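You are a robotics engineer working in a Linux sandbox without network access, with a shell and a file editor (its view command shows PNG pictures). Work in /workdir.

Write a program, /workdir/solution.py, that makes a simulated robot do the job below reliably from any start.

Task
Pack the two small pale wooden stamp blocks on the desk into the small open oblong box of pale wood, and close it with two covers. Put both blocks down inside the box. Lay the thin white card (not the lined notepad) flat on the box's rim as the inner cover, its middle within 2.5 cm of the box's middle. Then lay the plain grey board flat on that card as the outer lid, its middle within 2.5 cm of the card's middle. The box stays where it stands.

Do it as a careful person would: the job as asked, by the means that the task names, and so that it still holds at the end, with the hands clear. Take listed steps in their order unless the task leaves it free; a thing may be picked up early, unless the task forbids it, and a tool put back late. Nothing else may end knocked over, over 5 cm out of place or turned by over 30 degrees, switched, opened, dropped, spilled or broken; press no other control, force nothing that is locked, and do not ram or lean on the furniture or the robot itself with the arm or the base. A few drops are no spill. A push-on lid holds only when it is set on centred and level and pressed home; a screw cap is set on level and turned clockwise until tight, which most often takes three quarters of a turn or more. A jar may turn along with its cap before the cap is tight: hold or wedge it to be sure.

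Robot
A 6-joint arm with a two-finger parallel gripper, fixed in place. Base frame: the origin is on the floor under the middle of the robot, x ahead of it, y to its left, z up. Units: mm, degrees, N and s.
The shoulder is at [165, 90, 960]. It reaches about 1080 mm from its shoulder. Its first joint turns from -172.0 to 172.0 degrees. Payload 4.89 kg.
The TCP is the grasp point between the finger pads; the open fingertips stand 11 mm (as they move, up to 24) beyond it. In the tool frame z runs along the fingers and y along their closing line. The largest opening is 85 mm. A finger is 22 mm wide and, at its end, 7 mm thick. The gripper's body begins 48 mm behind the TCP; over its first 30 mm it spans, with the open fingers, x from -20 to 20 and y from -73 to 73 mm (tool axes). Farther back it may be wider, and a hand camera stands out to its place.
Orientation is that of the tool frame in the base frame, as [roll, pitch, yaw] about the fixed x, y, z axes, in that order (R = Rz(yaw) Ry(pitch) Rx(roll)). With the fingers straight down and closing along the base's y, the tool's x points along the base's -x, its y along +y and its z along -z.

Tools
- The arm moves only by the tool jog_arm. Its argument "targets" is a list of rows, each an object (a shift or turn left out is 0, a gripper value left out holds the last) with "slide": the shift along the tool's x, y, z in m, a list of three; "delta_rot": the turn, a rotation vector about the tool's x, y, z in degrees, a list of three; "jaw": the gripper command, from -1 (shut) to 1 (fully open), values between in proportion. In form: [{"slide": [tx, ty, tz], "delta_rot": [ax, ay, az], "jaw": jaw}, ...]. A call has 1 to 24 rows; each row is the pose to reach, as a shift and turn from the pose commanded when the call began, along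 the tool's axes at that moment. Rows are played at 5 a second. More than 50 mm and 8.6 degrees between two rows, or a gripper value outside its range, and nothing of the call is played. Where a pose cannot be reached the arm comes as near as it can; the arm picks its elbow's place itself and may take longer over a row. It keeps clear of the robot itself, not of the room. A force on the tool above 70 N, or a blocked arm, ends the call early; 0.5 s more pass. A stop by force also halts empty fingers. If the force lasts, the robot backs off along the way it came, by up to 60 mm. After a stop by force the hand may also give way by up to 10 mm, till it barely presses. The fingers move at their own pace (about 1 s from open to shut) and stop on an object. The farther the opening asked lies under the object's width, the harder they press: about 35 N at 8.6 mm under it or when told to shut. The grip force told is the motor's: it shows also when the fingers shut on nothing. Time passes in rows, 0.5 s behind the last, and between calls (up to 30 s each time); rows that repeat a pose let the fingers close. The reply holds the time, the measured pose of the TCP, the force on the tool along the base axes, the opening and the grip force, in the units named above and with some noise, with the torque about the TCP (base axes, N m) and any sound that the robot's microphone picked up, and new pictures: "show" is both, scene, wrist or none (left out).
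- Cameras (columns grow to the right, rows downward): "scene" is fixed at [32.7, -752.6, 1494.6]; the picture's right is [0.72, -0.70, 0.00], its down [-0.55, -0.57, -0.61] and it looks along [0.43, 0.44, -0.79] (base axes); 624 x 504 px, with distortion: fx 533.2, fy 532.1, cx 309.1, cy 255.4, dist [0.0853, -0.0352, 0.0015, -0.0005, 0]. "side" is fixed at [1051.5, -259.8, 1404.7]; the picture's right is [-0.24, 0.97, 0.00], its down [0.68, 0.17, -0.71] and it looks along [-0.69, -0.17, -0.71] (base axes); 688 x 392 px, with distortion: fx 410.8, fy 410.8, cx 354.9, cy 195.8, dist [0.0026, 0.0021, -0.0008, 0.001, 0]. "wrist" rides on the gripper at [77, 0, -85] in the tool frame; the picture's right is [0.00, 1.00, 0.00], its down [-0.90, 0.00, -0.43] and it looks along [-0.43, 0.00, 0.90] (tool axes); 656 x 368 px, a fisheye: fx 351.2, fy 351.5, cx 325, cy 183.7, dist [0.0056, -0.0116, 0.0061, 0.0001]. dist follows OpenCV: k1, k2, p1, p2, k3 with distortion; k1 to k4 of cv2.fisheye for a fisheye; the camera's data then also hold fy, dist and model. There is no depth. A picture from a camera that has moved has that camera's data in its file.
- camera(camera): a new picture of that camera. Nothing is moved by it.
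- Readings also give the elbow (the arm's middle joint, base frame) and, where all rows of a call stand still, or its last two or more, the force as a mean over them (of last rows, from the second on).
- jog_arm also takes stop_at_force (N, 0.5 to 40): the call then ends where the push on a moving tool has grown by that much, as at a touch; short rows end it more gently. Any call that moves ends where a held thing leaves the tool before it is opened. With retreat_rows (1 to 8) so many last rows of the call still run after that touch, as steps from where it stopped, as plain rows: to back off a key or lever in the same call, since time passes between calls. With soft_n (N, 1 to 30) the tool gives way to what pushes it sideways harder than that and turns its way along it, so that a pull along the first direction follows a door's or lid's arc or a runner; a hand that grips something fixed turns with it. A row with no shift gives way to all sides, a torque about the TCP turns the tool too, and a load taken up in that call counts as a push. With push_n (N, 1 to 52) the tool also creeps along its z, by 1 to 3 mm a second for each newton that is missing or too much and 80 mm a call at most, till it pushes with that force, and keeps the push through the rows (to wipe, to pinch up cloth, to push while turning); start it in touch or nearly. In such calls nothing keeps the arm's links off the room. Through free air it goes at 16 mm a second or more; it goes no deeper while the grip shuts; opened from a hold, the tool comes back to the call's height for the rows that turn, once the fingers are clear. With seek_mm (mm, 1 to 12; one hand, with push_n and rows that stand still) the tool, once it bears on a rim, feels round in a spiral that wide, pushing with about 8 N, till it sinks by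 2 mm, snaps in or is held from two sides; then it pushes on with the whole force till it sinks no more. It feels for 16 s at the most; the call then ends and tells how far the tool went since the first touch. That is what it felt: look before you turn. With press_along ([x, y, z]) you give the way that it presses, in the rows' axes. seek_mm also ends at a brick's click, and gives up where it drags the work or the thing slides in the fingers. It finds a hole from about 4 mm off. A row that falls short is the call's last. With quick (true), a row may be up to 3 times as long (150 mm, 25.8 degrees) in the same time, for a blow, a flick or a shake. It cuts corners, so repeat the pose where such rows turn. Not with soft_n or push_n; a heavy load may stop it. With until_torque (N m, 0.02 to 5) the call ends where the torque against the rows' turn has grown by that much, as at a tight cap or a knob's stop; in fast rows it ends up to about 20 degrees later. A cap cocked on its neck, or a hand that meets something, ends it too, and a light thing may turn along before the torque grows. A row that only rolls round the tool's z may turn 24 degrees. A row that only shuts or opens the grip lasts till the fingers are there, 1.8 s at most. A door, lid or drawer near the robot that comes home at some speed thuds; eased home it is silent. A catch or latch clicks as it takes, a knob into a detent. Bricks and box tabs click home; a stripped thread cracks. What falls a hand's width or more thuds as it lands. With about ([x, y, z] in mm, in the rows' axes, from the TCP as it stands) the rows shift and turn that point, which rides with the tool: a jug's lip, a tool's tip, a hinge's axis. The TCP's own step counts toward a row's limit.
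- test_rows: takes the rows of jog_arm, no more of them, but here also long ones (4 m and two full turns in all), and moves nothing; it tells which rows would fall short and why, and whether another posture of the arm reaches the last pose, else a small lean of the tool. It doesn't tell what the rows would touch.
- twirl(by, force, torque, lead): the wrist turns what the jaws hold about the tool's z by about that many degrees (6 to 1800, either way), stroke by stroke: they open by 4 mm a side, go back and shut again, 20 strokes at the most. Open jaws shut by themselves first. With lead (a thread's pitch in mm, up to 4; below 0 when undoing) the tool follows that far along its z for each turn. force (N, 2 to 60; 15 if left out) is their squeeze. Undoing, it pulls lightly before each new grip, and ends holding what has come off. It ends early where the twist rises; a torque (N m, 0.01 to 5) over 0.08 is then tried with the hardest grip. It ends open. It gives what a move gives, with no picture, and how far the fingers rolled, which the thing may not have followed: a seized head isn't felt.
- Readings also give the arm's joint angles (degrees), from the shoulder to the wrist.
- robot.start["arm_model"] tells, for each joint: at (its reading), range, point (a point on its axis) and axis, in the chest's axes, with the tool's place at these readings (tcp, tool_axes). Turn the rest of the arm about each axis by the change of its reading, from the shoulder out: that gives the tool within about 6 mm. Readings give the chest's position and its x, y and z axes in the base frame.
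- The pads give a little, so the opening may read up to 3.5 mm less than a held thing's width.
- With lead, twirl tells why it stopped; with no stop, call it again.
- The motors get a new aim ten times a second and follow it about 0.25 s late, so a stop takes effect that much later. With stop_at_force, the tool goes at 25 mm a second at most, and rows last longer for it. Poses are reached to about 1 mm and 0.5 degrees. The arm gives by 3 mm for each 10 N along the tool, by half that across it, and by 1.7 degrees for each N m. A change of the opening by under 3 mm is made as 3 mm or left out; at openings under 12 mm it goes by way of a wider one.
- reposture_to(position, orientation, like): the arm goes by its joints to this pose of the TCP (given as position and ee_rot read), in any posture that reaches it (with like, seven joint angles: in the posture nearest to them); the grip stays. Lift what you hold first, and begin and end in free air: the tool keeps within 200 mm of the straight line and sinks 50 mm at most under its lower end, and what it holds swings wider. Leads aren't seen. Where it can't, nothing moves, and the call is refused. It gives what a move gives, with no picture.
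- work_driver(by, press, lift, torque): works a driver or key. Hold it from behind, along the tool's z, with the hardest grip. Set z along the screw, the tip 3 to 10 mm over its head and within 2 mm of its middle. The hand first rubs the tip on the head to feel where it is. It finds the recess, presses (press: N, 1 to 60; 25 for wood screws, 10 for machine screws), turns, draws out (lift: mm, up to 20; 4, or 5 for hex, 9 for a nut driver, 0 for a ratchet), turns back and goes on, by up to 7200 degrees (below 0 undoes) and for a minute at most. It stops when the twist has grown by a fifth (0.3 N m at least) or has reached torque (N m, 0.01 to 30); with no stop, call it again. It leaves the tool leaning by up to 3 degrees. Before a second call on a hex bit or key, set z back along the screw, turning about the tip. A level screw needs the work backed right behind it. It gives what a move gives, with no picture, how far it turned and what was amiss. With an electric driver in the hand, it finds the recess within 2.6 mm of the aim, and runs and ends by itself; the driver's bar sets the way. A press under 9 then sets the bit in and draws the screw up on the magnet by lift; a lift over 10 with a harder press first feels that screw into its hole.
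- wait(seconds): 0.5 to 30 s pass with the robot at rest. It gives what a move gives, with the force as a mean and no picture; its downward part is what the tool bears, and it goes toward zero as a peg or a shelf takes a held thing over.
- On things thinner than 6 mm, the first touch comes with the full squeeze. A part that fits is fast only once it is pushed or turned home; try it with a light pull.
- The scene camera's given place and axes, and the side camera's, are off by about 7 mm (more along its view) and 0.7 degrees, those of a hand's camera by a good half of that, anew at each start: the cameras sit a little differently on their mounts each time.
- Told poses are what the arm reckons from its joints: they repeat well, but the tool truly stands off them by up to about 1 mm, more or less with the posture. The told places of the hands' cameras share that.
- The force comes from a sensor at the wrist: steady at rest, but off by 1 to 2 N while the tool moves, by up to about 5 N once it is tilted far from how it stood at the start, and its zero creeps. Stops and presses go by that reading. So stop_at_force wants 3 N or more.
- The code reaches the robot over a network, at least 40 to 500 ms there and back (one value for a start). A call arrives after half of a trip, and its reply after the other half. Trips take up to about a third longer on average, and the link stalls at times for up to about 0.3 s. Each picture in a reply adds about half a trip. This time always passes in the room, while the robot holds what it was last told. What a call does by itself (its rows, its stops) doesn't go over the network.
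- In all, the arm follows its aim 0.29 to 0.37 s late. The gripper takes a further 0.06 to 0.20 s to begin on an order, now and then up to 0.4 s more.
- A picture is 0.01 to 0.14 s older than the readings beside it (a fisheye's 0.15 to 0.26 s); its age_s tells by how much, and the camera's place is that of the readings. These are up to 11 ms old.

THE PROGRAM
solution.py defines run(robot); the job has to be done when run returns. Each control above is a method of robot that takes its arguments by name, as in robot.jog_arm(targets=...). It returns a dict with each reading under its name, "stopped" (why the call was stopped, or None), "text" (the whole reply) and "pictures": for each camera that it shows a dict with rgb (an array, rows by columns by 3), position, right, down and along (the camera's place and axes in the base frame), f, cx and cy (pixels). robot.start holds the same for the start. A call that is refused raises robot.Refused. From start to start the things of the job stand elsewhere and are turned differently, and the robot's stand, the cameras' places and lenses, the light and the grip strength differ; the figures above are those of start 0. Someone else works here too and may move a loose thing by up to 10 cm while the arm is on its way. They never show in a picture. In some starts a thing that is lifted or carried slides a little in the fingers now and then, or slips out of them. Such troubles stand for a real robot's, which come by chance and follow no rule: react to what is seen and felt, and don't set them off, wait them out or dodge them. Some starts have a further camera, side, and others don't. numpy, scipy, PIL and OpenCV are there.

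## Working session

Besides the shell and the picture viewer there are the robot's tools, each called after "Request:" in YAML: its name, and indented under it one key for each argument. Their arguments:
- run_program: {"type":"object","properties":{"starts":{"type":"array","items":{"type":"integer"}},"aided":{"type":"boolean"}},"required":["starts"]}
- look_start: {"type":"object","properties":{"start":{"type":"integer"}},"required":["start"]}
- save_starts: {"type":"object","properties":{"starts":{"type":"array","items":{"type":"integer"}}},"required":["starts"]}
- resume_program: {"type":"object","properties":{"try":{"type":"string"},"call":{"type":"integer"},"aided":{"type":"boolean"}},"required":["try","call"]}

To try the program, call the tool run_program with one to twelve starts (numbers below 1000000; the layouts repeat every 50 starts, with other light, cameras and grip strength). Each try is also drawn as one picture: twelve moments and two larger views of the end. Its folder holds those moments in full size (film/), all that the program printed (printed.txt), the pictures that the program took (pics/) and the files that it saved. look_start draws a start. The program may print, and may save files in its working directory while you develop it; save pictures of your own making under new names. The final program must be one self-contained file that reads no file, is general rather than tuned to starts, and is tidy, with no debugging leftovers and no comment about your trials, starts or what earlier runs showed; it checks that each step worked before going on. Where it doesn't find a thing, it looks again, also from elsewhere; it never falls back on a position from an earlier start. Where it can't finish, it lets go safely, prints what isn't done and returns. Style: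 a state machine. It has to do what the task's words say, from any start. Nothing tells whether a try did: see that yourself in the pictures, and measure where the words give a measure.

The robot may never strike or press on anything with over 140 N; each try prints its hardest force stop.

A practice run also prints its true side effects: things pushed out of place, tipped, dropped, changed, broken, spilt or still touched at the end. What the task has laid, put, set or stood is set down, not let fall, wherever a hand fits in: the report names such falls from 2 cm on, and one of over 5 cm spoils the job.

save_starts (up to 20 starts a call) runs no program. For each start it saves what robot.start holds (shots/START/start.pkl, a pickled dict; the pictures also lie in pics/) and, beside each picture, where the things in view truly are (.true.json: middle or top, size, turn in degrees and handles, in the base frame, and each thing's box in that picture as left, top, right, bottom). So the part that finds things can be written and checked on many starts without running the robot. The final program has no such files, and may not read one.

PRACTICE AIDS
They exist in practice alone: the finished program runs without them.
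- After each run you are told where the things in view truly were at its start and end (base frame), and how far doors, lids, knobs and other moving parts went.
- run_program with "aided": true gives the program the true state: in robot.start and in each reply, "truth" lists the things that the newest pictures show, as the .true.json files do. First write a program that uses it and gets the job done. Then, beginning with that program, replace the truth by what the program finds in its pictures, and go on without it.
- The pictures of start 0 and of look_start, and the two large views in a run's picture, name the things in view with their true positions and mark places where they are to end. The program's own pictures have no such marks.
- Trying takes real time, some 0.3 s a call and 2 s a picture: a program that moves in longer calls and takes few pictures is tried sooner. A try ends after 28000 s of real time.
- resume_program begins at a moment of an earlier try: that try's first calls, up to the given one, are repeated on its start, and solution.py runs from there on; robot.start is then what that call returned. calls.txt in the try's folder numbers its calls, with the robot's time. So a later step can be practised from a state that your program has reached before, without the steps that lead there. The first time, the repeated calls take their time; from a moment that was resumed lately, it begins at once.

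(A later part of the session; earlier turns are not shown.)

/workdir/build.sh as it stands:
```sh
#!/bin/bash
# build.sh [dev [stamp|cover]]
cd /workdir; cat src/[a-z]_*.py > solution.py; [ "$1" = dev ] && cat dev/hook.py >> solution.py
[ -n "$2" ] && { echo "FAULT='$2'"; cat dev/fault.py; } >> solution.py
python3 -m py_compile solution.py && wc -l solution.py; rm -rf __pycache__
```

```bash
cd /workdir && cat src/d_scene.py src/e_plan.py
```

```text
class Scene:
    """What is known of the desk and of the things of the job."""

    def __init__(self):
        self.desk = Desk()
        self.mount = np.zeros(6)    # the hand camera's true seat
        self.box = None
        self.lying, self.laid = {}, {}      # the covers on the desk and on the box, by shape
        self.loose, self.packed = [], []    # the stamps on the desk and in the box
        self.phantoms = []          # where a stamp was sought from close by in vain

    def things(self, *but):
        known = [self.box, *self.lying.values(), *self.laid.values(), *self.loose, *self.packed]
        return [thing for thing in known if thing is not None and thing not in but]

    def support(self, shape):
        return self.laid[CARD] if shape is BOARD else self.box

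    def prepare(self, views):
        for view in views:
            view.seat(self.mount)
            view.lay_flat(self.desk)
        return views

    def read_edge(self, views):
        edge = find_edge(views, self.desk.z)
        if edge is None:
            raise Trouble("the desk's front edge is not to be seen")
        self.desk.edge_y, self.desk.yaw = edge

    def read_desk(self, views):
        """Find the camera's seat, the desk's edge and the tall things from the overview."""
        desk = self.desk
        self.read_edge(self.prepare(views)[:2])
        large = self.pick_out(self.prepare(views[:1]), [BOX, CARD, BOARD])
        self.mount, large = calibrate(views, desk, list(large.values()), self.mount)
        self.read_edge(self.prepare(views))
        shade = find_lamp_part(views, desk.area((250, 950), (100, 500), 8), SHADE_RADIUS, desk.z + SHADE_RIM)
        if shade is None:
            raise Trouble("the lamp is not to be seen")
        desk.shade = shade
        around = shade + grid(span(130, 8), span(130, 8))
        foot = find_lamp_part(self.prepare(views), around, FOOT_RADIUS, desk.z + FOOT_HEIGHT / 2)
        desk.foot = shade if foot is None else foot
        desk.sorter_x = find_sorter(views, desk, large)

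    def pick_out(self, views, shapes, screens=()):
        """Large things anywhere on the desk, by shape; the best match is taken first."""
        spots, found = self.desk.area((-100, 950), (0, 330), 6), {}
        matches = [search(views, self.desk, shape, spots, self.desk.z, screens) for shape in shapes]
        for match in sorted(filter(None, matches), key=lambda thing: -thing.score):
            if any(match.gap_to(other) < 70 for other in found.values()):
                match = search(views, self.desk, match.shape, spots, self.desk.z, [*screens, *found.values()])
            if match:
                found[match.shape] = match
        return found

    def read_stamps(self, views, screens):
        """The likeliest places of the stamps that are not in the box yet; the one farther from the lamp first."""
        spots, found = self.desk.area((self.desk.sorter_x + 15, 950), (0, 380), 5), []
        for _ in range(2 - len(self.packed)):
            matches = (search_stamp(views, self.desk, spots, [*screens, *found, *more]) for more in (self.phantoms, []))
            found += islice(filter(None, matches), 1)
        return sorted(found, key=lambda stamp: (stamp.score < GOOD_MATCH, -np.linalg.norm(stamp.xy - self.desk.shade)))

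    def read_things(self, views):
        """Find afresh what lies on the desk and on the box."""
        self.laid = self.read_laid(views) if len(self.packed) == 2 else {}
        wanted = [shape for shape in (CARD, BOARD) if shape not in self.laid] + [BOX] * (not self.laid)
        found = self.pick_out(views, wanted, [self.box, *self.laid.values()] if self.laid else [])
        found = {shape: sharpen(views, self.desk, thing) for shape, thing in found.items()}
        if not self.laid:
            if BOX not in found:
                raise Trouble("the box is not to be seen")
            self.box = found.pop(BOX)
        self.lying = found
        self.loose = self.read_stamps(views, [self.box])

    def read_laid(self, views):
        """The covers that lie on the box; the board hides most of the card."""
        spots = self.box.xy + grid(span(70, 5), span(70, 5))
        board = search(views, self.desk, BOARD, spots, self.box.top + CARD.height)
        if board and board.score > GOOD_MATCH and CARD in self.laid:
            return {CARD: self.laid[CARD], BOARD: board}
        card = search(views, self.desk, CARD, spots, self.box.top)
        return {CARD: card} if card and card.score > GOOD_MATCH else {}

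    def read_packed(self, views):
        """The stamps that show in the box."""
        self.packed = [stamp for stamp in find_packed(views[0], self.box) if stamp.score > 0.6]
        return self.packed

    def screens(self, thing):
        """What may hide a thing, or be taken for it."""
        return [other for other in self.things(thing, *self.packed) if other.top > thing.top - 1 or other in self.loose]

    def confirm(self, view, thing):
        """Whether a close view, which shows only a part of a thing, has it still in its place."""
        poses = [thing.x, thing.y, thing.yaw] + grid(span(4, 2), span(4, 2), span(2, 1))
        sight = self.prepare([view])[0].free(self.screens(thing))
        return rate([view], [sight], self.desk, thing.shape, poses, thing.foot, 3.5, True).max() > GOOD_MATCH

    def recognise(self, views, thing, any_side_up=False):
        """Find a known thing again, near its last place, and note where it is now."""
        screens, spots = self.screens(thing), around(thing, 110.0)
        if any_side_up:
            match = search_stamp(views, self.desk, spots, screens)
        else:
            match = search(views, self.desk, thing.shape, spots, thing.foot, screens, thing.yaw)
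        if not match or match.score < 0.62:
            return None
        match = sharpen(views, self.desk, match, screens)
        self.update(thing, match)
        return match

    def update(self, old, new):
        if self.box is old:
            self.box = new
        self.loose = [new if stamp is old else stamp for stamp in self.loose]
        for covers in (self.lying, self.laid):
            if covers.get(old.shape) is old:
                covers[old.shape] = new

    def set_height(self, z):
        for thing in self.things():
            self.update(thing, replace(thing, foot=thing.foot + z - self.desk.z))
        self.desk.z = z

    def recalibrate(self, views):
        things = self.things()
        self.mount, fitted = calibrate(self.prepare(views), self.desk, things, self.mount)
        for old, new in zip(things, fitted):
            self.update(old, new)


# ---------------------------------------------------------------- planning

MARGIN = 3.0            # the least gap that a plan may leave to anything
LEANS = (0, 8, -8, 14, -14, 20, -20, 25, -25, 30, -30, 35, 39, 43, 46, 49, 52)
APPROACH = 65.0         # how far before its work the hand lines up
RELEASE = 5.0           # by how much the jaws open to let a stamp go
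SLOT = STAMP.width + RELEASE + 2 * FINGER_THICK + 8.0    # the length of box needed to set a stamp down
TAKE_OPENING = 30.0
OVERHANG, BITE = 26.0, 15.0     # how far a cover is slid over the edge, and how much of it is gripped
SWINGS = (0, 7, -7, 14, -14)    # of the level hand from square to the cover's edge
LONGEST_SLIDE = 150.0           # a cover is looked at again after that far


@dataclass(frozen=True)
class Hold:
    """A thing as it lay when the hand took it, the hand's pose then, and the width between the pads."""
    thing: Thing
    pose: Pose
    width: float

    def load(self):
        return self.pose.local(self.thing.lattice(5))

    def pose_for(self, goal):
        """The hand's pose that puts the thing in the place of goal."""
        middle = self.thing.point()
        return self.pose.turned(middle, UP, goal.yaw - self.thing.yaw).shifted(goal.point() - middle)

    def tumbled(self):
        """The hold on a tipped stamp after a quarter turn that brings its rubber nearer to the desk."""
        old = self.thing
        new = replace(old, shape=STAMP_ON_SIDE if old.shape is STAMP_ON_BACK else STAMP,
                      yaw=old.yaw + (90 if old.shape is STAMP_ON_END else 0))
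        pose = self.pose.turned(old.point(height=old.shape.height / 2), heading(old.yaw), -90)
        return Hold(new, pose.shifted((new.top - old.top) / 2 * UP), self.width)


def fingertips_at(point, axes, opening):
    """The pose that brings the middle of the fingertips' lowest edge to a point."""
    pads = np.vstack([finger_spheres(opening, side)[0][:, :3] for side in (-1, 1)]) @ axes.T
    return Pose(point - pads[pads[:, 2] < pads[:, 2].min() + 0.1].mean(0), axes)


@dataclass(frozen=True)
class Pinch:
    """A way to take a stamp from above."""
    quarter: int            # over which of its four sides the camera stands
    lean: float
    shift: float = 0.0      # of the fingers from its middle toward that side, as a share of the way
    skew: float = 0.0       # by how much the closing jaws turn the stamp
    play: float = 16.0      # by how much the jaws stand wider than needed
    tumble: bool = False    # whether the hand swings over with the stamp, to right it

    def sizes(self, stamp):
        """The stamp's extent toward the camera and between the jaws."""
        return (stamp.shape.length, stamp.shape.width)[::-1 if self.quarter % 2 else 1]

    def opening(self, stamp):
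        skew = np.radians(abs(self.skew))
        return (self.sizes(stamp)[1] + 2 * FINGER_HALF * np.sin(skew)) / np.cos(skew) + self.play

    def hold(self, stamp):
        (length, width), aim = self.sizes(stamp), stamp.yaw + 90 * self.quarter
        axes = hand_down(aim + self.skew, self.lean)
        if self.tumble:
            tips = stamp.point(height=stamp.shape.height / 2) - 1.5 * axes[:, 2]
        else:
            height = 8.0 + FINGER_HALF * abs(axes[2, 0])
            beyond = (STAMP.height - height) * np.tan(np.radians(self.lean))
            tips = stamp.point(height=height) + (self.shift * length / 2 - beyond) * heading(aim)
        return Hold(moved(stamp, [0, 0, self.skew]), Pose(tips - fingertip(width) * axes[:, 2], axes), width)

    def has_room(self, stamp, obstacles):
        pose = self.hold(stamp).pose
        return Room(obstacles, self.opening(stamp)).allows(MARGIN, pose, pose.back(APPROACH))

    def carried(self, hold):
        return hold.tumbled() if self.tumble else hold


PINCHES = [Pinch(quarter, lean, shift, skew, play) for quarter, lean, shift, (skew, play)
           in product(range(4), LEANS, (0.0, 0.6, 0.85), ((0, 16), (0, 9), (13, 8), (-13, 8), (27, 8), (-27, 8)))
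           if (shift < 0.8 or lean > 30) and (abs(skew) < 20 or quarter % 2 == 0)]
TUMBLES = [Pinch(quarter, lean, tumble=True) for quarter, lean in ((3, 45), (1, -45), (3, 36), (1, -54))]


def roll_cost(pose):
    """Small for poses in which the wrist is not turned far."""
    found = posture(pose, False)
    return abs(found[0][5]) / 20 if found else np.inf


def looking_opening(flipped):
    """Open fingers hide least, but a level hand gets about better with them half shut."""
    return TAKE_OPENING if flipped else JAW_OPEN


def viewpoints(scene, thing, distance, flipped):
    """Poses from which the hand camera has a thing in sight, the best first."""
    room = Room([scene.desk], looking_opening(flipped), flipped=flipped)
    target = thing.point(height=thing.shape.height)
    if flipped:
        hands = [hand_level(scene.desk.yaw + aim, pitch) for aim, pitch in product((-90, -70, -50), (35, 50, 65, 80))]
    else:
        hands = [hand_down(scene.desk.yaw + aim, lean) for aim, lean in product(range(0, 360, 45), (0, 12, 24, 36))]
    ranked = []
    for axes, angle, farther in product(hands, (13.0, 24.0), (0.0, 70.0)):
        sight = axes @ turn([0, -1, 0], angle) @ UP
        pose = Pose(target - (distance + farther) * sight - axes @ CAMERA, axes)
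        if room.clearance(pose) > 15:
            corners = thing.lattice(3, grow=10.0) + 5 * UP
            rays = corners + np.linspace(0.1, 1, 12)[:, None, None] * (pose.world(CAMERA) - corners)
            hidden = (scene.desk.distance(rays).min(0) < 0).mean()
            slant = np.degrees(np.arccos(-sight[2]))
            ranked.append((slant + 150 * hidden + farther / 3 + (0 if flipped else roll_cost(pose)), pose))
    return [pose for _, pose in sorted(ranked, key=lambda entry: entry[0])]


def free_spots(scene, near, but=()):
    """Places on the open desk, well away from everything, the nearest first."""
    desk = scene.desk
    spots = np.array([desk.point(x, depth) for x, depth in grid(np.arange(280, 620, 20), np.arange(70, 230, 20))])
    room = np.min([thing.distance(spots) for thing in scene.things(*but)] + [desk.distance(spots + 150 * UP) - 40], 0)
    cost = np.linalg.norm(spots[:, :2] - near, axis=1) + 10 * np.maximum(75 - room, 0)
    return spots[np.argsort(cost)[:40]]


def free_stretch(box, stamp):
    """The longer of the two stretches that a stamp leaves free along the box: (stamp's end, wall's end)."""
    along = box.local(stamp.point())[0]
    side = 1.0 if along > 0 else -1.0
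    return along - side * stamp.reach(heading(box.yaw)), -side * (BOX.length / 2 - BOX_WALL)


def slots(scene):
    """Where a stamp may be let go in the box, and where the hand goes in and out for it; the lowest first.

    The first stamp goes toward the lamp, which leaves the hand the freer end.
    """
    box = scene.box
    if scene.packed:
        face, wall = free_stretch(box, scene.packed[0])
        alongs = [((face + wall) / 2 + shift,) * 2 for shift in (0.0, -3.0 * np.sign(wall))]
    else:
        side = np.copysign(1.0, (scene.desk.shade - box.xy) @ heading(box.yaw)[:2])
        alongs = [(6 * side, 6 * side), (6 * side, -20 * side)]
    return [[box.point(along, 0, BOX_FLOOR + height) for along in pair] for pair in alongs for height in (0, 3, 6)]


def plan_set_down(scene, hold, places):
    """(goal, entry) for the held stamp at the first of the places that the hand gets to, or None.

    A stamp that is still tipped goes where it can be righted.
    """
    for spot, entry in places:
        if spot[2] > scene.desk.z + 1:
            others, yaws = [Pit(scene.box), *scene.packed], (90, -90)
        else:
            others, yaws = [thing for thing in scene.things() if thing.gap_to(hold.thing) > 0], (90, -90, 0, 180)
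        room = Room([scene.desk, *others], hold.width + RELEASE)
        goals = [hold.thing.at(spot, scene.box.yaw + yaw) for yaw in yaws]
        for goal in sorted(goals[:2], key=lambda place: roll_cost(hold.pose_for(place))) + goals[2:]:
            pose, low = hold.pose_for(goal), hold.pose_for(goal.at(entry))
            if (room.allows(MARGIN, pose, pose.shifted(20 * UP)) and room.allows(MARGIN, low, low.shifted(APPROACH * UP))
                    and (goal.shape is STAMP or sum(pinch.has_room(goal, room.obstacles) for pinch in TUMBLES) > 1)):
                return goal, entry
    return None


def plan_stamp(scene, stamp, start, failed):
    """(pinch, places) for a stamp: the slots in the box if one pinch serves at both ends, else free spots.

    A tipped stamp is righted first.  A pinch whose fingers come down where those of
    two failed holds did is the last choice.
    """
    inside, aside, choices = slots(scene), [(spot, spot) for spot in free_spots(scene, stamp.xy, [stamp])], []
    for pinch in PINCHES if stamp.shape is STAMP else PINCHES + TUMBLES:
        hold = pinch.hold(stamp)
        failures = sum(old.thing.gap_to(stamp) < 10 and old.width == hold.width for old in failed) // 2
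        cost = abs(pinch.lean) + roll_cost(hold.pose) + 45 * pinch.shift + 3 * abs(pinch.skew) - pinch.play
        choices.append((failures, not pinch.tumble, cost, pinch, aside))
        if stamp.shape is STAMP and hold.width == STAMP.width and not pinch.skew:
            choices.append((failures, False, cost, pinch, inside))
    for *_, pinch, places in sorted(choices, key=lambda choice: choice[:3]):
        if pinch.has_room(stamp, [scene.desk, *scene.things(stamp)]):
            hold, room = pinch.hold(stamp), Room([scene.desk, *scene.things()], pinch.opening(stamp))
            if (plan_set_down(scene, pinch.carried(hold), places)
                    and room.route(start, hold.pose.back(APPROACH), scene.desk.inward, 40.0)):
                return pinch, places
    raise Trouble("the hand cannot get at a stamp")


def plan_shove(scene):
    """The poses between which the shut fingers push the packed stamp to the box's end."""
    box, stamp = scene.box, scene.packed[0]
    face, wall = free_stretch(box, stamp)
    side, room = -np.sign(wall), Room([scene.desk, Pit(box)], 0.0)
    last = BOX.length / 2 - BOX_WALL - 3.5 - 2 * stamp.reach(heading(box.yaw)) - FINGER_THICK
    for lean, aim, (height, gap) in product(LEANS, (90, -90), ((8.0, 7.0), (13.0, 5.0))):
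        axes = hand_down(box.yaw + aim, lean)
        centred = (FINGER_HALF * np.sign(lean) * axes[0:2, 0] @ heading(box.yaw + aim)[:2]
                   - 20 * np.tan(np.radians(lean))) * heading(box.yaw + aim)
        start, end = (fingertips_at(box.point(along, 0, BOX_FLOOR + height) + centred, axes, 0.0)
                      for along in (face - side * (FINGER_THICK + gap), side * last))
        if room.clearance(end) > MARGIN and room.allows(MARGIN, start, start.shifted(APPROACH * UP)):
            return start, end
    raise Trouble("the fingers cannot get into the box")


def edge_hold(desk, cover, swing):
    """A level hold on a cover from the robot's side, swung by some angle from square to its edge."""
    askew = wrap(cover.yaw - desk.yaw, 90)
    aim = desk.yaw - 90 + (askew if abs(askew) < 15 else 0) + swing
    way, thickness = heading(aim), cover.shape.height
    place = cover.point(height=thickness / 2) - (cover.radius(way) - BITE + fingertip(thickness)) * way
    return Hold(cover, Pose(place, hand_level(aim)), thickness)


def plan_take(scene, cover, others, spare=0.0, swings=SWINGS):
    """A hold by which a level hand gets round the cover's overhang and can lift it; or None."""
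    room = Room([scene.desk, *others], TAKE_OPENING, flipped=True)
    above = np.vstack([cover.lattice(9) + height * UP for height in (0, 25, 50)])
    if all(other.distance(above).min() > 2.0 + spare for other in others if other.top > cover.top + 5):
        for swing in swings:
            hold = edge_hold(scene.desk, cover, swing)
            if room.clearance(hold.pose, hold.pose.back(BITE + 20), hold.pose.shifted(90 * UP)) > 3.5 + spare:
                return hold
    return None


def plan_press(scene, cover, shift):
    """A hold by which two fingertips, well inside the cover's outline, slide it by shift; or None."""
    desk, half = scene.desk, np.array([cover.shape.length, cover.shape.width]) / 2
    for lean, opening, aside, aim in product(LEANS, (60.0, 30.0), (0.0, 25.0), (90, 0, 180, 270)):
        press = cover.point(height=cover.shape.height) + aside * heading(desk.yaw)
        pose = fingertips_at(press, hand_down(desk.yaw + aim, lean), opening)
        tips = pose.world(grid([-FINGER_HALF, FINGER_HALF], [-opening / 2 - 7, opening / 2 + 7], [fingertip(opening)]))
        if (np.abs(cover.local(tips)[:, :2]) < half - 15).all() and desk.depth(tips + shift).min() > 5:
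            way = [pose.shifted(height * UP + part * shift) for height in (10, APPROACH) for part in np.linspace(0, 1, 6)]
            if Room([desk, *scene.things(cover)], opening).clearance(*way) > 8.0:
                return Hold(cover, pose, opening)
    return None


def plan_slide(scene, cover):
    """(hold, shift) for the next straight stretch on a cover's way to a place where it can be taken."""
    desk, others = scene.desk, scene.things(cover)

    def gap(spot):
        rim = cover.at(spot).lattice(9)
        return min(desk.distance(rim + 30 * UP).min() - 10, *(other.distance(rim).min() for other in others))

    def station_cost(spot):
        """Squarer holds and smaller overhangs cost less; a spot that will not do costs infinitely much."""
        for swing in SWINGS if gap(spot) > 12 else ():
            if all(plan_take(scene, cover.at(spot + error * heading(desk.yaw)), others, 3.0, [swing])
                   for error in (-12, 12)):
                return 12 * abs(swing) - 3 * desk.depth(spot)
        return np.inf

    def is_free(way):
        return all(gap(spot) > least for one, two in zip(way, way[1:])
                   for spot in np.linspace(one, two, int(np.linalg.norm(two - one) / 12) + 2))

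    def length(way):
        return np.linalg.norm(np.diff(way, axis=0), axis=1).sum() + 30 * len(way)

    depths = np.arange(cover.radius(desk.inward) - OVERHANG, 24.0, -6.5)
    stations = [desk.point(x, depth) for x, depth in product((cover.x, *range(285, 800, 15)), depths)]
    corners = [[]] + [[desk.point(x, depth)] for x, depth in grid(np.arange(200, 700, 40), np.arange(90, 260, 30))]
    ways = [(cost, [cover.point(), *corner, station]) for station in stations
            if (cost := station_cost(station)) < np.inf for corner in corners]
    least = min(gap(cover.point()) - 1.5, 8.0)
    ways = (way for _, way in sorted(ways, key=lambda entry: entry[0] + length(entry[1]))[:900])
    for way in islice(filter(is_free, ways), 30):
        shift = way[1] - way[0]
        shift /= np.ceil(np.linalg.norm(shift) / LONGEST_SLIDE + 1e-6)
        hold = plan_press(scene, cover, shift)
        if hold:
            return hold, shift
    raise Trouble(f"there is no way to slide the {cover.shape.name} to the edge")


def pose_over_box(scene, hold, goal, pitch):
    """(pose, opening) that holds a cover just over its goal, tipped by pitch about its support's far edge; or None.

    At that opening the lower finger is free of the cover once it lies flat.
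    """
    support, level = scene.support(goal.shape), hold.pose_for(goal).shifted(1.5 * UP)
    way = level.axes[:, 2]
    far_edge = support.point(height=support.shape.height + 1.5) + support.reach(way) * way
    pose = level.turned(far_edge, np.cross(UP, way), pitch)
    raised = ((far_edge - goal.point()) @ way + goal.radius(way)) * np.sin(np.radians(pitch))
    opening = min(hold.width + 14 + 2 * raised, JAW_OPEN)
    obstacles = [scene.desk, *scene.things(hold.thing)]
    if (Room(obstacles, hold.width, flipped=True).clearance(pose, pose.shifted(30 * UP)) > MARGIN
            and Room([scene.desk], hold.width, hold.load(), True).clearance(pose) > MARGIN
            and Room(obstacles, opening, flipped=True).clearance(pose, pose.shifted(-40 * way)) > MARGIN):
        return pose, opening
    return None


def plan_lay(scene, hold):
    """(pose, opening, goal) to lay the held cover as square, level and central as the hand can.

    The card lies along the box and the board across it, a little toward the hand:
    that leaves the lower finger room beside what bears them.
    """
    cover, support = hold.thing, scene.support(hold.thing.shape)
    aim = bearing(hold.pose.axes[:, 2])
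    spin = wrap(support.yaw + (90 if cover.shape is BOARD else 0) - cover.yaw, 180)
    for askew, pitch, short in sorted(product(span(88, 4), range(0, 28, 3), (5, 9, 13)),
                                      key=lambda choice: abs(choice[0]) + choice[1] + 3 * choice[2]):
        middle = support.point(height=support.shape.height) - short * heading(aim + spin + askew)
        goal = cover.at(middle, cover.yaw + spin + askew)
        found = pose_over_box(scene, hold, goal, pitch)
        if found:
            return *found, goal
    raise Trouble(f"the hand cannot bring the {cover.shape.name} over the box")


def plan_retake(scene, cover):
    """(hold, pose, opening) to take a cover off the box again."""
    for swing, pitch in product(SWINGS, range(0, 16, 3)):
        hold = edge_hold(scene.desk, cover, swing)
        found = pose_over_box(scene, hold, cover, pitch)
        if found:
            return hold, *found
    raise Trouble(f"the {cover.shape.name} lies off the middle, where the hand cannot take it")
```

```bash
cd /workdir && cat src/f_arm.py src/g_job.py
```

```text
# ---------------------------------------------------------------- moving

ROWS = 23       # poses in one call; the last one is repeated to let the arm settle


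class Arm:
    """Moves the TCP through poses that are given in the base frame."""

    def __init__(self, robot):
        self.robot = robot
        self.read(robot.start)

    def read(self, reply):
        self.pose = Pose(np.array(reply["position"], float),
                         Rotation.from_euler("xyz", reply["ee_rot"], degrees=True).as_matrix())
        self.opening = float(np.clip(reply["grip_width"], 0.0, JAW_OPEN))
        self.flipped = reply["joint angles"][5] < 0
        return reply["stopped"]

    def play(self, poses, opening=None, **options):
        """Go through the poses and tell why the arm stopped early, if it did."""
        jaw = {} if opening is None else {"jaw": float(2 * opening / JAW_OPEN - 1)}
        for first in range(0, len(poses), ROWS):
            part = poses[first:first + ROWS]
            ways = [self.pose.way_to(pose) for pose in part + part[-1:]]
            rows = [{"slide": (shift / 1000).tolist(), "delta_rot": spin.tolist(), **jaw} for shift, spin in ways]
            stopped = self.read(self.robot.jog_arm(targets=rows, **options))
            if stopped:
                return stopped
            shift, spin = self.pose.way_to(part[-1])
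            if np.linalg.norm(shift) > 10 or np.linalg.norm(spin) > 4:
                raise Trouble("the arm fell short of a pose")
        return None

    def follow(self, poses, opening=None, **options):
        stopped = self.play(poses, opening, **options)
        if stopped:
            raise Trouble(f"the arm was stopped: {stopped}")

    def move(self, goal, step=20.0, opening=None):
        self.follow(self.pose.line_to(goal, step), opening)

    def feel(self, goal, step, force=4.0):
        """Go straight on until the hand touches something; tell how far short of the goal it is."""
        self.play(self.pose.line_to(goal, step), stop_at_force=force)
        return float(np.linalg.norm(goal.place - self.pose.place))

    def slide(self, shift, force):
        """Go level while pressing down."""
        way = [self.pose] * 3 + self.pose.line_to(self.pose.shifted(shift), 6.0)
        for first in range(0, len(way), ROWS):
            level = [pose.shifted((self.pose.place[2] - pose.place[2]) * UP) for pose in way[first:first + ROWS]]
            self.follow(level, push_n=force, press_along=(-UP @ self.pose.axes).tolist())

    def grip(self, opening):
        self.play([self.pose], opening)

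    def holds(self, width):
        """Shut the jaws, and tell whether they stop on something that wide."""
        self.grip(0.0)
        return max(width - 4.0, 0.4 * width) <= self.opening + 0.01 <= width + 2.5

    def reposture(self, goal, flipped):
        joints = np.insert(posture(goal, flipped)[0], 2, 0.0)
        self.read(self.robot.reposture_to(position=goal.place.tolist(), like=joints.tolist(),
                                          orientation=Rotation.from_matrix(goal.axes).as_euler("xyz", degrees=True).tolist()))
        if self.flipped != flipped:
            raise Trouble("the wrist did not turn over")

    def view(self, load=None):
        picture = self.robot.camera(camera="wrist")["pictures"]["wrist"]
        return View(picture, hand_outlines(self.pose, self.opening) + ([] if load is None else [self.pose.world(load)]))


# ---------------------------------------------------------------- the job

# High above everything on the desk: (x, y, z, heading of the camera, lean).
OVERVIEW = ((380, -550, 1130, 90, -8), (300, -400, 1165, 90, 0), (560, -440, 1110, 40, -10), (480, -630, 1120, 180, 0))
LOOK_DISTANCE = {"stamp": 200.0, "box": 240.0, "card": 290.0, "board": 310.0}
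STEPS = ("first stamp in the box", "second stamp in the box", "card on the box", "board on the card")
WELL_CENTRED = 17.0
MOST_VISITS = 10    # to one state, unless the job gets on meanwhile


class State(Enum):
    MAP_DESK = auto()
    SURVEY = auto()
    CHECK_BOX = auto()
    MAKE_ROOM = auto()
    TAKE_STAMP = auto()
    PUT_STAMP = auto()
    SLIDE_COVER = auto()
    TAKE_COVER = auto()
    LAY_COVER = auto()
    CHECK_COVER = auto()
    RETAKE_COVER = auto()
    RECOVER = auto()
    DONE = auto()


class Job:
    """The state machine: each state is the method of its name and returns the next state."""

    def __init__(self, robot):
        self.arm, self.scene = Arm(robot), Scene()
        self.setbacks = (Trouble, robot.Refused)
        self.visits = Counter()
        self.steps_done = self.most_done = 0
        self.mapped = False
        self.hold = None        # what the hand carries
        self.retreat = None     # the pose in free air from which the present piece of work began
        self.pinch, self.places = None, []      # how the carried stamp was taken, and where it may go
        self.failed = []        # holds on stamps that came to nothing
        self.doubted = None     # a thing that did not show from close by

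    def run(self):
        state = State.MAP_DESK
        while state is not State.DONE and self.visits[state] < MOST_VISITS:
            self.visits[state] += 1
            try:
                state = getattr(self, state.name.lower())()
            except self.setbacks as setback:
                print(f"{state.name}: {setback}")
                state = State.RECOVER
        try:
            self.let_go()
            self.park()
        except self.setbacks as setback:
            print(f"The hand could not be parked: {setback}")
        print("Done." if state is State.DONE else f"Not done: {', '.join(STEPS[self.steps_done:])}.")

    def note_progress(self, steps_done):
        self.steps_done = steps_done
        if steps_done > self.most_done:
            self.most_done = steps_done
            self.visits.clear()

    # -- getting about and looking

    def travel(self, goal, opening=None):
        arm, scene, hold = self.arm, self.scene, self.hold
        self.retreat = None
        if opening is not None and opening < arm.opening - 5:
            arm.grip(opening)
        room = Room([scene.desk, *scene.things()], max(arm.opening, opening or 0.0), hold and hold.load(), arm.flipped)
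        way = room.route(arm.pose, goal, scene.desk.inward, 25.0 if hold else 42.0)
        if way is None:
            raise Trouble("there is no free way for the arm")
        arm.follow(way, opening)
        self.retreat = goal

    def turn_wrist(self, flipped):
        """Change between the posture that points down and the one that holds things level."""
        if self.arm.flipped != flipped:
            hub = self.scene.desk.point(520, -130, 265)
            poses = {False: Pose(hub, hand_down(90)), True: Pose(hub, hand_level(-65))}
            self.travel(poses[not flipped], None if self.hold else TAKE_OPENING)
            self.retreat = None
            self.arm.reposture(poses[flipped], flipped)

    def park(self):
        if self.mapped:
            self.turn_wrist(False)
            self.travel(Pose(self.scene.desk.point(450, -100, 280), hand_down(90)), JAW_OPEN)

    def overview(self):
        arm, views = self.arm, {}
        poses = [Pose(np.array(stop[:3], float), hand_down(*stop[3:])) for stop in OVERVIEW]
        if self.mapped:
            self.turn_wrist(False)
            self.travel(poses[1], JAW_OPEN)
        else:
            arm.move(arm.pose.shifted(max(poses[1].place[2] - arm.pose.place[2], 0) * UP), 40.0, JAW_OPEN)
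            arm.move(Pose(poses[1].place, arm.pose.axes), 42.0)
        self.retreat = None
        for index in (1, 2, 0, 3):
            arm.follow(Room([], JAW_OPEN).swing(arm.pose, poses[index], 42.0))
            views[index] = arm.view()
        return [views[index] for index in sorted(views)]

    def look_at(self, thing, attempt=0, distance=None):
        poses = viewpoints(self.scene, thing, distance or LOOK_DISTANCE[thing.shape.name], self.arm.flipped)
        if not poses:
            raise Trouble(f"there is no place from which to see the {thing.shape.name}")
        self.travel(poses[3 * attempt % len(poses)], None if self.hold else looking_opening(self.arm.flipped))
        return self.scene.prepare([self.arm.view(self.hold and self.hold.load())])

    def locate(self, thing):
        """Where a thing is now; if one look does not show it, others from elsewhere follow."""
        for attempt in range(3):
            found = self.scene.recognise(self.look_at(thing, attempt), thing, thing in self.scene.loose)
            if found:
                return found
        if thing in self.scene.loose:
            self.scene.phantoms.append(thing)
        raise Trouble(f"the {thing.shape.name} is not where it was")

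    def still_there(self, thing):
        """Whether a last look from close by has a thing in its place, or a full look has already settled that doubt."""
        if self.scene.confirm(self.arm.view(), thing) or (self.doubted and self.doubted.gap_to(thing) < 5):
            return True
        self.doubted = thing
        return False

    def feel_height(self, spot):
        arm, touch = self.arm, fingertips_at(spot, hand_down(90), 0.0)
        self.travel(touch.shifted(APPROACH * UP), 0.0)
        if arm.feel(touch.shifted(10 * UP), 5.0) < 3.0 and arm.feel(touch.shifted(-25 * UP), 1.5) < 1.5:
            raise Trouble("the fingers found no desk")
        height = arm.pose.place[2] - fingertip(0.0)
        arm.move(self.retreat)
        return height

    def let_go(self):
        """Put back what the hand still holds, and get clear."""
        arm, hold = self.arm, self.hold
        if hold and arm.holds(hold.width):
            arm.feel(arm.pose.shifted(15 * UP), 5.0, 15.0)
            self.travel(hold.pose.shifted(APPROACH * UP))
            arm.feel(hold.pose, 4.0)
            arm.grip(hold.width + 12.0)
            if arm.flipped:
                self.retreat = arm.pose.back(BITE + 20)
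        self.hold = None
        retreat, self.retreat = self.retreat, None
        if retreat:
            arm.feel(retreat, 5.0, 15.0)

    # -- the states

    def map_desk(self):
        """Learn the desk, feel its height, and calibrate the camera from near by."""
        scene = self.scene
        views = self.overview()
        scene.read_desk(views)
        scene.read_things(views)
        self.mapped = True
        heights = []
        for x in (450.0, 300.0, 600.0):
            heights.append(self.feel_height(free_spots(scene, np.array([x, scene.desk.edge_y]))[0]))
            if min(heights) < DESK_HEIGHT + 2.0:    # anything higher may be a thing that lies there now
                break
        scene.set_height(min(heights))
        for thing in (scene.box, *scene.loose):
            views += self.look_at(thing)
        scene.recalibrate(views)
        return State.CHECK_BOX

    def survey(self):
        """Look over the whole desk again, and each time from one more new side."""
        scene = self.scene
        views = scene.prepare(self.overview()) + self.look_at(scene.box, self.visits[State.SURVEY], 330.0)
        scene.read_things(views)
        return State.CHECK_COVER if scene.laid else State.CHECK_BOX

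    def check_box(self):
        scene = self.scene
        expected = len(scene.packed)
        for attempt in range(3):
            views = self.look_at(scene.box, attempt)
            if scene.recognise(views, scene.box) and len(scene.read_packed(views)) >= expected:
                break
        else:
            raise Trouble("the box does not hold what it should")
        self.note_progress(len(scene.packed))
        if len(scene.packed) == 2:
            return State.SLIDE_COVER
        if scene.packed and abs(np.subtract(*free_stretch(scene.box, scene.packed[0]))) < SLOT:
            return State.MAKE_ROOM
        return State.TAKE_STAMP

    def make_room(self):
        arm = self.arm
        start, end = plan_shove(self.scene)
        self.travel(start.shifted(APPROACH * UP), 0.0)
        if arm.feel(start, 4.0) > 3.0:
            raise Trouble("the fingers met something on their way into the box")
        arm.feel(end, 2.5)
        arm.move(start, 10.0)
        arm.move(start.shifted(APPROACH * UP))
        return State.CHECK_BOX

    def take_stamp(self):
        arm, scene = self.arm, self.scene
        if not scene.loose:
            raise Trouble("a stamp is missing")
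        stamp = self.locate(scene.loose[0])
        pinch, places = plan_stamp(scene, stamp, arm.pose, self.failed)
        hold, opening = pinch.hold(stamp), pinch.opening(stamp)
        self.travel(hold.pose.back(APPROACH), opening)
        if not self.still_there(stamp):
            return State.TAKE_STAMP
        self.failed.append(hold)
        arm.move(hold.pose.back(APPROACH - 15))
        if arm.feel(hold.pose, 4.0) > 5.0:
            raise Trouble("the fingers met something beside the stamp")
        if not arm.holds(hold.width):
            arm.grip(opening)
            raise Trouble("the fingers did not close on the stamp")
        self.failed.pop()
        self.hold, self.pinch, self.places = replace(hold, pose=arm.pose), pinch, places
        scene.loose.remove(stamp)
        arm.move(hold.pose.back(APPROACH), 10.0)
        return State.PUT_STAMP

    def put_stamp(self):
        """Lower the stamp till it stands; it may hang lower in the fingers than it was taken."""
        arm, scene, hold = self.arm, self.scene, self.pinch.carried(self.hold)
        goal, entry = plan_set_down(scene, hold, self.places) or (None, None)
        if goal is None:
            raise Trouble("there is no room to set the stamp down")
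        inside = goal.foot > scene.desk.z + 1
        pose, low = hold.pose_for(goal), hold.pose_for(goal.at(entry))
        self.travel(low.shifted(APPROACH * UP))
        box = scene.box
        if inside and not scene.confirm(arm.view(hold.load()), box):
            if self.locate(box).gap_to(box) > 5:
                raise Trouble("the box has been moved")
            self.travel(low.shifted(APPROACH * UP))
        if arm.feel(low.shifted(-2 * UP), 2.5, 3.0) > 19.0:
            raise Trouble("the stamp met something on its way down")
        sideways = pose.place - low.place
        if np.linalg.norm(sideways) > 1.0:
            arm.move(arm.pose.shifted(5 * UP))
            arm.feel(arm.pose.shifted(sideways), 3.0)
            arm.feel(arm.pose.shifted(-5 * UP), 1.5, 3.0)
        arm.grip(hold.width + RELEASE)
        self.hold = None
        (scene.packed if inside else scene.loose).insert(0, goal)
        arm.follow(arm.pose.through([pose.shifted(20 * UP), low.shifted(20 * UP), low.shifted(APPROACH * UP)], 7.0))
        return State.CHECK_BOX if inside else State.TAKE_STAMP

    def next_cover(self):
        shape = BOARD if CARD in self.scene.laid else CARD
        if shape not in self.scene.lying:
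            raise Trouble(f"the {shape.name} is missing")
        return self.scene.lying[shape]

    def slide_cover(self):
        """Slide the next cover under two fingertips until it overhangs the desk's edge."""
        arm, scene = self.arm, self.scene
        self.turn_wrist(False)
        cover = self.locate(self.next_cover())
        if plan_take(scene, cover, scene.things(cover), 1.5):
            return State.TAKE_COVER
        hold, shift = plan_slide(scene, cover)
        self.travel(hold.pose.shifted(APPROACH * UP), hold.width)
        arm.move(hold.pose.shifted(12 * UP))
        if not 2.0 < arm.feel(hold.pose.shifted(-6 * UP), 1.5) < 10.0:
            raise Trouble(f"the fingertips did not come down on the {cover.shape.name}")
        if self.still_there(cover):
            arm.slide(shift, 6.0)
            scene.update(cover, cover.at(cover.point() + shift))
        arm.move(arm.pose.shifted(APPROACH * UP))
        return State.SLIDE_COVER

    def clasp(self, hold, pose, opening):
        """Slip the fingers round a cover's overhang and shut them."""
        arm, name = self.arm, hold.thing.shape.name
        self.travel(pose.shifted(-(BITE + 20) * hold.pose.axes[:, 2]), opening)
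        if arm.feel(pose, 4.0, 5.0) > 3.0:
            raise Trouble(f"the fingers met something at the {name}")
        if not arm.holds(hold.width):
            arm.grip(opening)
            raise Trouble(f"the fingers did not close on the {name}")
        self.hold, self.retreat = hold, None

    def take_cover(self):
        scene = self.scene
        self.turn_wrist(True)
        cover = self.locate(self.next_cover())
        hold = plan_take(scene, cover, scene.things(cover))
        if not hold:
            return State.SLIDE_COVER
        self.clasp(hold, hold.pose.shifted(0.8 * UP), TAKE_OPENING)
        del scene.lying[cover.shape]
        self.arm.move(hold.pose.shifted(85 * UP), 10.0)
        return State.LAY_COVER

    def lay_cover(self):
        arm, scene = self.arm, self.scene
        pose, opening, goal = plan_lay(scene, self.hold)
        self.travel(pose.shifted(30 * UP))
        if arm.feel(pose, 2.5, 5.0) > 4.0:
            raise Trouble(f"the {goal.shape.name} met something on its way down")
        arm.grip(opening)
        self.hold, scene.laid[goal.shape] = None, goal
        self.retreat = arm.pose.shifted(-40 * heading(bearing(pose.axes[:, 2])))
        arm.move(self.retreat, 5.0)
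        return State.CHECK_COVER

    def top_cover(self):
        return self.scene.laid.get(BOARD) or self.scene.laid[CARD]

    def check_cover(self):
        self.turn_wrist(False)
        cover = self.locate(self.top_cover())
        if cover.gap_to(self.scene.support(cover.shape)) > WELL_CENTRED:
            return State.RETAKE_COVER
        self.note_progress(2 + len(self.scene.laid))
        return State.DONE if cover.shape is BOARD else State.SLIDE_COVER

    def retake_cover(self):
        cover = self.top_cover()
        hold, pose, opening = plan_retake(self.scene, cover)
        self.turn_wrist(True)
        self.clasp(hold, pose, opening)
        del self.scene.laid[cover.shape]
        self.arm.move(pose.shifted(30 * UP), 10.0)
        return State.LAY_COVER

    def recover(self):
        self.let_go()
        return State.SURVEY if self.mapped else State.MAP_DESK


def run(robot):
    Job(robot).run()
```

```bash
cd /workdir && cat dev/hook.py dev/fault.py dev/sum.sh dev/ed.py dev/runs.py dev/show.py; ls runs | tr '\n' ' '; df -h /workdir | tail -1; nproc; free -m
```

```text
# ======== dev hook ========
import pickle as _pk, time as _tm, traceback as _tb
_N={'card':'insert card','board':'cover board','box':'wooden box','stamp':'wooden stamp'}
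_LOG=open('log.txt','w'); _T={}; _ALL={}; _H={}; _VIEWS=[]; _CALLS=[0]; _NOW=[0.0]
def _log(*a):
    print(*a,file=_LOG,flush=True)
def _err(t):
    if t is None: return 'None'
    s=str(t.shape.rubber and t.shape is not STAMP and (t.shape.height,) or '')+'%s@(%.0f,%.0f,%.0f,y%.0f) s%.2f'%(t.shape.name,t.x,t.y,t.foot,t.yaw,t.score)
    c=_T.get(_N[t.shape.name])
    if not c: return s
    c=min(c,key=lambda u:np.hypot(u['centre'][0]-t.x,u['centre'][1]-t.y))
    return s+' e(%.1f %.1f %.1f)'%(t.x-c['centre'][0],t.y-c['centre'][1],wrap(t.yaw-c['yaw']-(90 if t.shape is BOARD else 0),180))
class _Spy:
    def __init__(s,r): s._r=r; s.start=r.start; s.Refused=r.Refused; s._note(r.start)
    def _note(s,d):
        new={}
        for t in d.get('truth') or []:
            if t['name'] in _N.values(): new.setdefault(t['name'],[]).append(t)
        for k,v in new.items():
            f=lambda L:[(u['centre'],u['yaw'],u['tilt']) for u in L]
            ch=[x for x in f(v) if x not in f(_T.get(k,[]))]
            job=_JOB[0]; hold=job and job.hold
            if hold and _N[hold.thing.shape.name]==k and 'position' in d:
                P=Pose(np.array(d['position']),Rotation.from_euler('xyz',d['ee_rot'],degrees=True).as_matrix())
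                u=min(f(v),key=lambda x:np.linalg.norm(P.place-x[0])); loc=P.local(np.array(u[0]))
                if _H.get('h') is not hold: _H.update(h=hold,loc=hold.pose.local(hold.thing.point(height=hold.thing.shape.height/2)),n=0)
                if np.linalg.norm(loc-_H['loc'])>(2.5 if _H['n'] else 5): _log('** SLID',k,_STATE[0],'#',_CALLS[0],(loc-_H['loc']).round(1),u)
                _H.update(loc=loc,n=1); ch=[x for x in ch if x!=u]
            for x in ch:
                old=min(f(_ALL.get(k,[])) or [x],key=lambda o:np.linalg.norm(np.subtract(o[0],x[0]))); dist=np.linalg.norm(np.subtract(old[0],x[0]))
                mine=(_STATE[0]=='slide_cover' and 'position' in d and np.linalg.norm(np.subtract(d['position'],x[0]))<95) or _STATE[0]=='make_room' or (k=='wooden stamp' and dist>115)
                _log('** MOVED' if dist>6 and not mine else '      truth',k,x,*(['from',old,_STATE[0],'#',_CALLS[0]] if dist>6 and not mine else []))
            _ALL[k]=v if len(v)>=len(_ALL.get(k,[])) else v+[max(_ALL[k],key=lambda o:np.linalg.norm(np.subtract(o['centre'],v[0]['centre'])))]
        _T.update(new)
    def __getattr__(s,name):
        fn=getattr(s._r,name)
        def call(**kw):
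            _CALLS[0]+=1
            d=fn(**kw); _NOW[0]=d.get('t',_NOW[0])
            if 'position' in d:
                _log('   #%d %s n%d %s t%.0f p%s F%s w%.1f q%s %s'%(_CALLS[0],name[:3],len(kw.get('targets',[])),{k:v for k,v in kw.items() if k in('stop_at_force','push_n')} or '',d['t'],d['position'],d['ft_force'],d['grip_width'],[int(x) for x in np.delete(d['joint angles'],2)],(d['stopped'] or '')[:60]))
                for line in d['text'].split('\n'):
                    if line.split(':')[0] not in ('t','position','ee_rot','ft_force','ft_torque','grip_width','gripper_force','joint angles','elbow','chest position','chest axes','stopped','truth','mean force',"joints allow a turn about the tool's z of") and not line.startswith('stopped in'): _log('      |',line[:200])
            else: _log('   #%d %s'%(_CALLS[0],name))
            s._note(d)
            return d
        return call
def _wrap(cls,name,after):
    old=getattr(cls,name)
    def new(self,*a,**k):
        r=old(self,*a,**k); after(self,r,*a); return r
    setattr(cls,name,new)
_wrap(Scene,'recognise',lambda s,r,v,t,*a:_log('  recognise',t.shape.name,_err(r)))
_wrap(Scene,'read_packed',lambda s,r,v:_log('  packed',*[_err(t) for t in r]))
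_wrap(Scene,'read_things',lambda s,r,v:_log('  things',*[_err(t) for t in s.things()]))
_wrap(Scene,'recalibrate',lambda s,r,v:_log('  recal',np.round(s.mount,1),'z',s.desk.z,*[_err(t) for t in s.things()]))
_wrap(Scene,'read_desk',lambda s,r,v:_log('  desk',s.desk,np.round(s.mount,1)))
def _saveview(arm,view,*a):
    import copy
    _VIEWS.append(dict(call=_CALLS[0],state=_STATE[0],place=arm.pose.place,axes=arm.pose.axes,opening=arm.opening,picture=view.picture,parts=view.hand_parts,truth=copy.deepcopy(_T),
        desk=dict(vars(_JOB[0].scene.desk)),mount=_JOB[0].scene.mount,things=[(t.shape.name,t.x,t.y,t.yaw,t.foot) for t in _JOB[0].scene.things()]))
_wrap(Arm,'view',_saveview)
_STATE=['']; _JOB=[None]; _SEQ=[]
def _state(name):
    old=getattr(Job,name)
    def new(self):
        _STATE[0]=name; _SEQ.append(''.join(w[0] for w in name.split('_')).upper() if name!='check_cover' else 'CC'); _SEQ[-1]=_SEQ[-1]; _log('==',name,'call',_CALLS[0],'t',_NOW[0])
        try: return old(self)
        except self.setbacks as e: _log('!!',repr(e)); raise
    setattr(Job,name,new)
for _s in State:
    if hasattr(Job,_s.name.lower()): _state(_s.name.lower())
def _spyfn(name,show):
    old=globals()[name]
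    def new(*a,**k):
        r=old(*a,**k); _log('  ',name,show(r)); return r
    globals()[name]=new
_spyfn('plan_stamp',lambda r:r and r[0])
_wrap(Scene,'confirm',lambda s,r,v,t:_log('  confirm',t.shape.name,r))
_spyfn('plan_slide',lambda r:(r[0].pose.place.round(),r[1].round(),r[0].width,r[0].pose.axes[:,2].round(2),round(bearing(r[0].pose.axes[:,0]))))
_spyfn('plan_lay',lambda r:(r[0].place.round(1),r[0].axes[:,2].round(2),r[1]))
def run(robot):
    t0=_tm.time(); job=_JOB[0]=Job(_Spy(robot))
    try: job.run()
    except Exception: _log(_tb.format_exc()); print(_tb.format_exc()[-600:])
    _log('SEQ',*_SEQ); print(' '.join(_SEQ),'| t %.0f calls %d pics %d real %.0f'%(_NOW[0],_CALLS[0],len(_VIEWS),_tm.time()-t0))
    _pk.dump(_VIEWS,open('views.pkl','wb'))

# practice only: let go of the load in mid carry, once
_RNG=np.random.default_rng(); _F={'left':int(_RNG.integers(1,3)),'seen':None}; _follow=Arm.follow
def _faulty(self,poses,opening=None,**o):
    job=_JOB[0]; h=job.hold
    if h and _STATE[0]=={'stamp':'put_stamp','cover':'lay_cover'}[FAULT] and _F['seen'] is not h and len(poses)>3:
        _F['seen']=h; _F['left']-=1
        if _F['left']==0:
            over=[i for i,p in enumerate(poses) if any(c.distance(np.array([*p.place[:2],c.top]))<1 for c in job.scene.lying.values())]
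            k=int(_RNG.choice(over)) if over and FAULT=='stamp' else int(_RNG.integers(1,len(poses)))
            k=max(k-1,1); _log('** INJECT',k,len(poses),poses[k].place.round()); print('INJECT',h.thing.shape.name,poses[k].place.round())
            self.play(poses[:k]); self.play(poses[k:k+2],h.width+20)
            if FAULT=='cover': self.move(self.pose.back(22))
            self.grip(0.); raise Trouble('injected slip')
    return _follow(self,poses,opening,**o)
Arm.follow=_faulty
#!/bin/bash
# sum.sh run : the notable log lines
grep -v '^   #\|truth\|      |\|== recover\|== check_box\|recognise box\|confirm.*True\|  desk' /workdir/runs/$1/log.txt | cut -c1-${W:-170} | sed -n "${2:-1,200}p"
def sub(f,a,b):
    f='src/'+f+'.py'; s=open(f).read(); assert s.count(a)==1,(f,a,s.count(a)); open(f,'w').write(s.replace(a,b))
def between(f,a,b,new):
    f='src/'+f+'.py'; s=open(f).read(); i=s.index(a); j=s.index(b,i) if b else len(s); open(f,'w').write(s[:i]+new+s[j:])
# helpers for offline tests on saved views
exec(open('dev/common.py').read())
def load(run):
    out=[]
    for v in pickle.load(open(f'runs/{run}/views.pkl','rb')):
        w=View(v['picture'],v['parts']); d=Desk(**v['desk']); w.seat(v['mount'])
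        out.append((v,w,d))
    return out
def true_things(v):
    return [u for L in v['truth'].values() for u in L]
SH={'card':CARD,'board':BOARD,'box':BOX,'stamp':STAMP}
def known(v): return [Thing(SH[n],x,y,yaw,foot) for n,x,y,yaw,foot in v['things']]
# show.py run call... -> v/a.png
import pickle,cv2,numpy as np,sys
sys.path.insert(0,'.'); from mont import mont
ims=[];lab=[]
for a in sys.argv[1:]:
    if 'start' in a: run=a; V=pickle.load(open(f'runs/{run}/views.pkl','rb')); continue
    for v in V:
        if v['call']==int(a): ims.append(np.ascontiguousarray(np.asarray(v['picture']['rgb'])[...,::-1])); lab.append(run[4:]+' #'+a+' '+v['state'])
mont(ims,'v/a.png',2,520,lab)
003_start0 004_start0 005_start0 006_start10 006_start13 006_start18 006_start20 006_start22 006_start26 006_start28 006_start3 006_start39 006_start4 006_start5 006_start8 007_start0 008_start1 008_start2 008_start3 008_start4 008_start5 008_start6 008_start7 008_start8 009_start13 009_start15 009_start18 009_start2 009_start21 009_start22 009_start26 009_start39 009_start6 009_start9 010_start21 010_start22 011_start6 012_start15 013_start15 014_start1 014_start11 014_start12 014_start14 014_start15 014_start22 014_start3 014_start4 014_start5 014_start6 014_start7 014_start8 /dev/vda        252G  3.3G   78G   4% /
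2
               total        used        free      shared  buff/cache   available
Mem:            3984         333        3273          13         600        3651
Swap:              0           0           0
```

```bash
cd /workdir && ./build.sh dev stamp
```

```text
1790 solution.py
```

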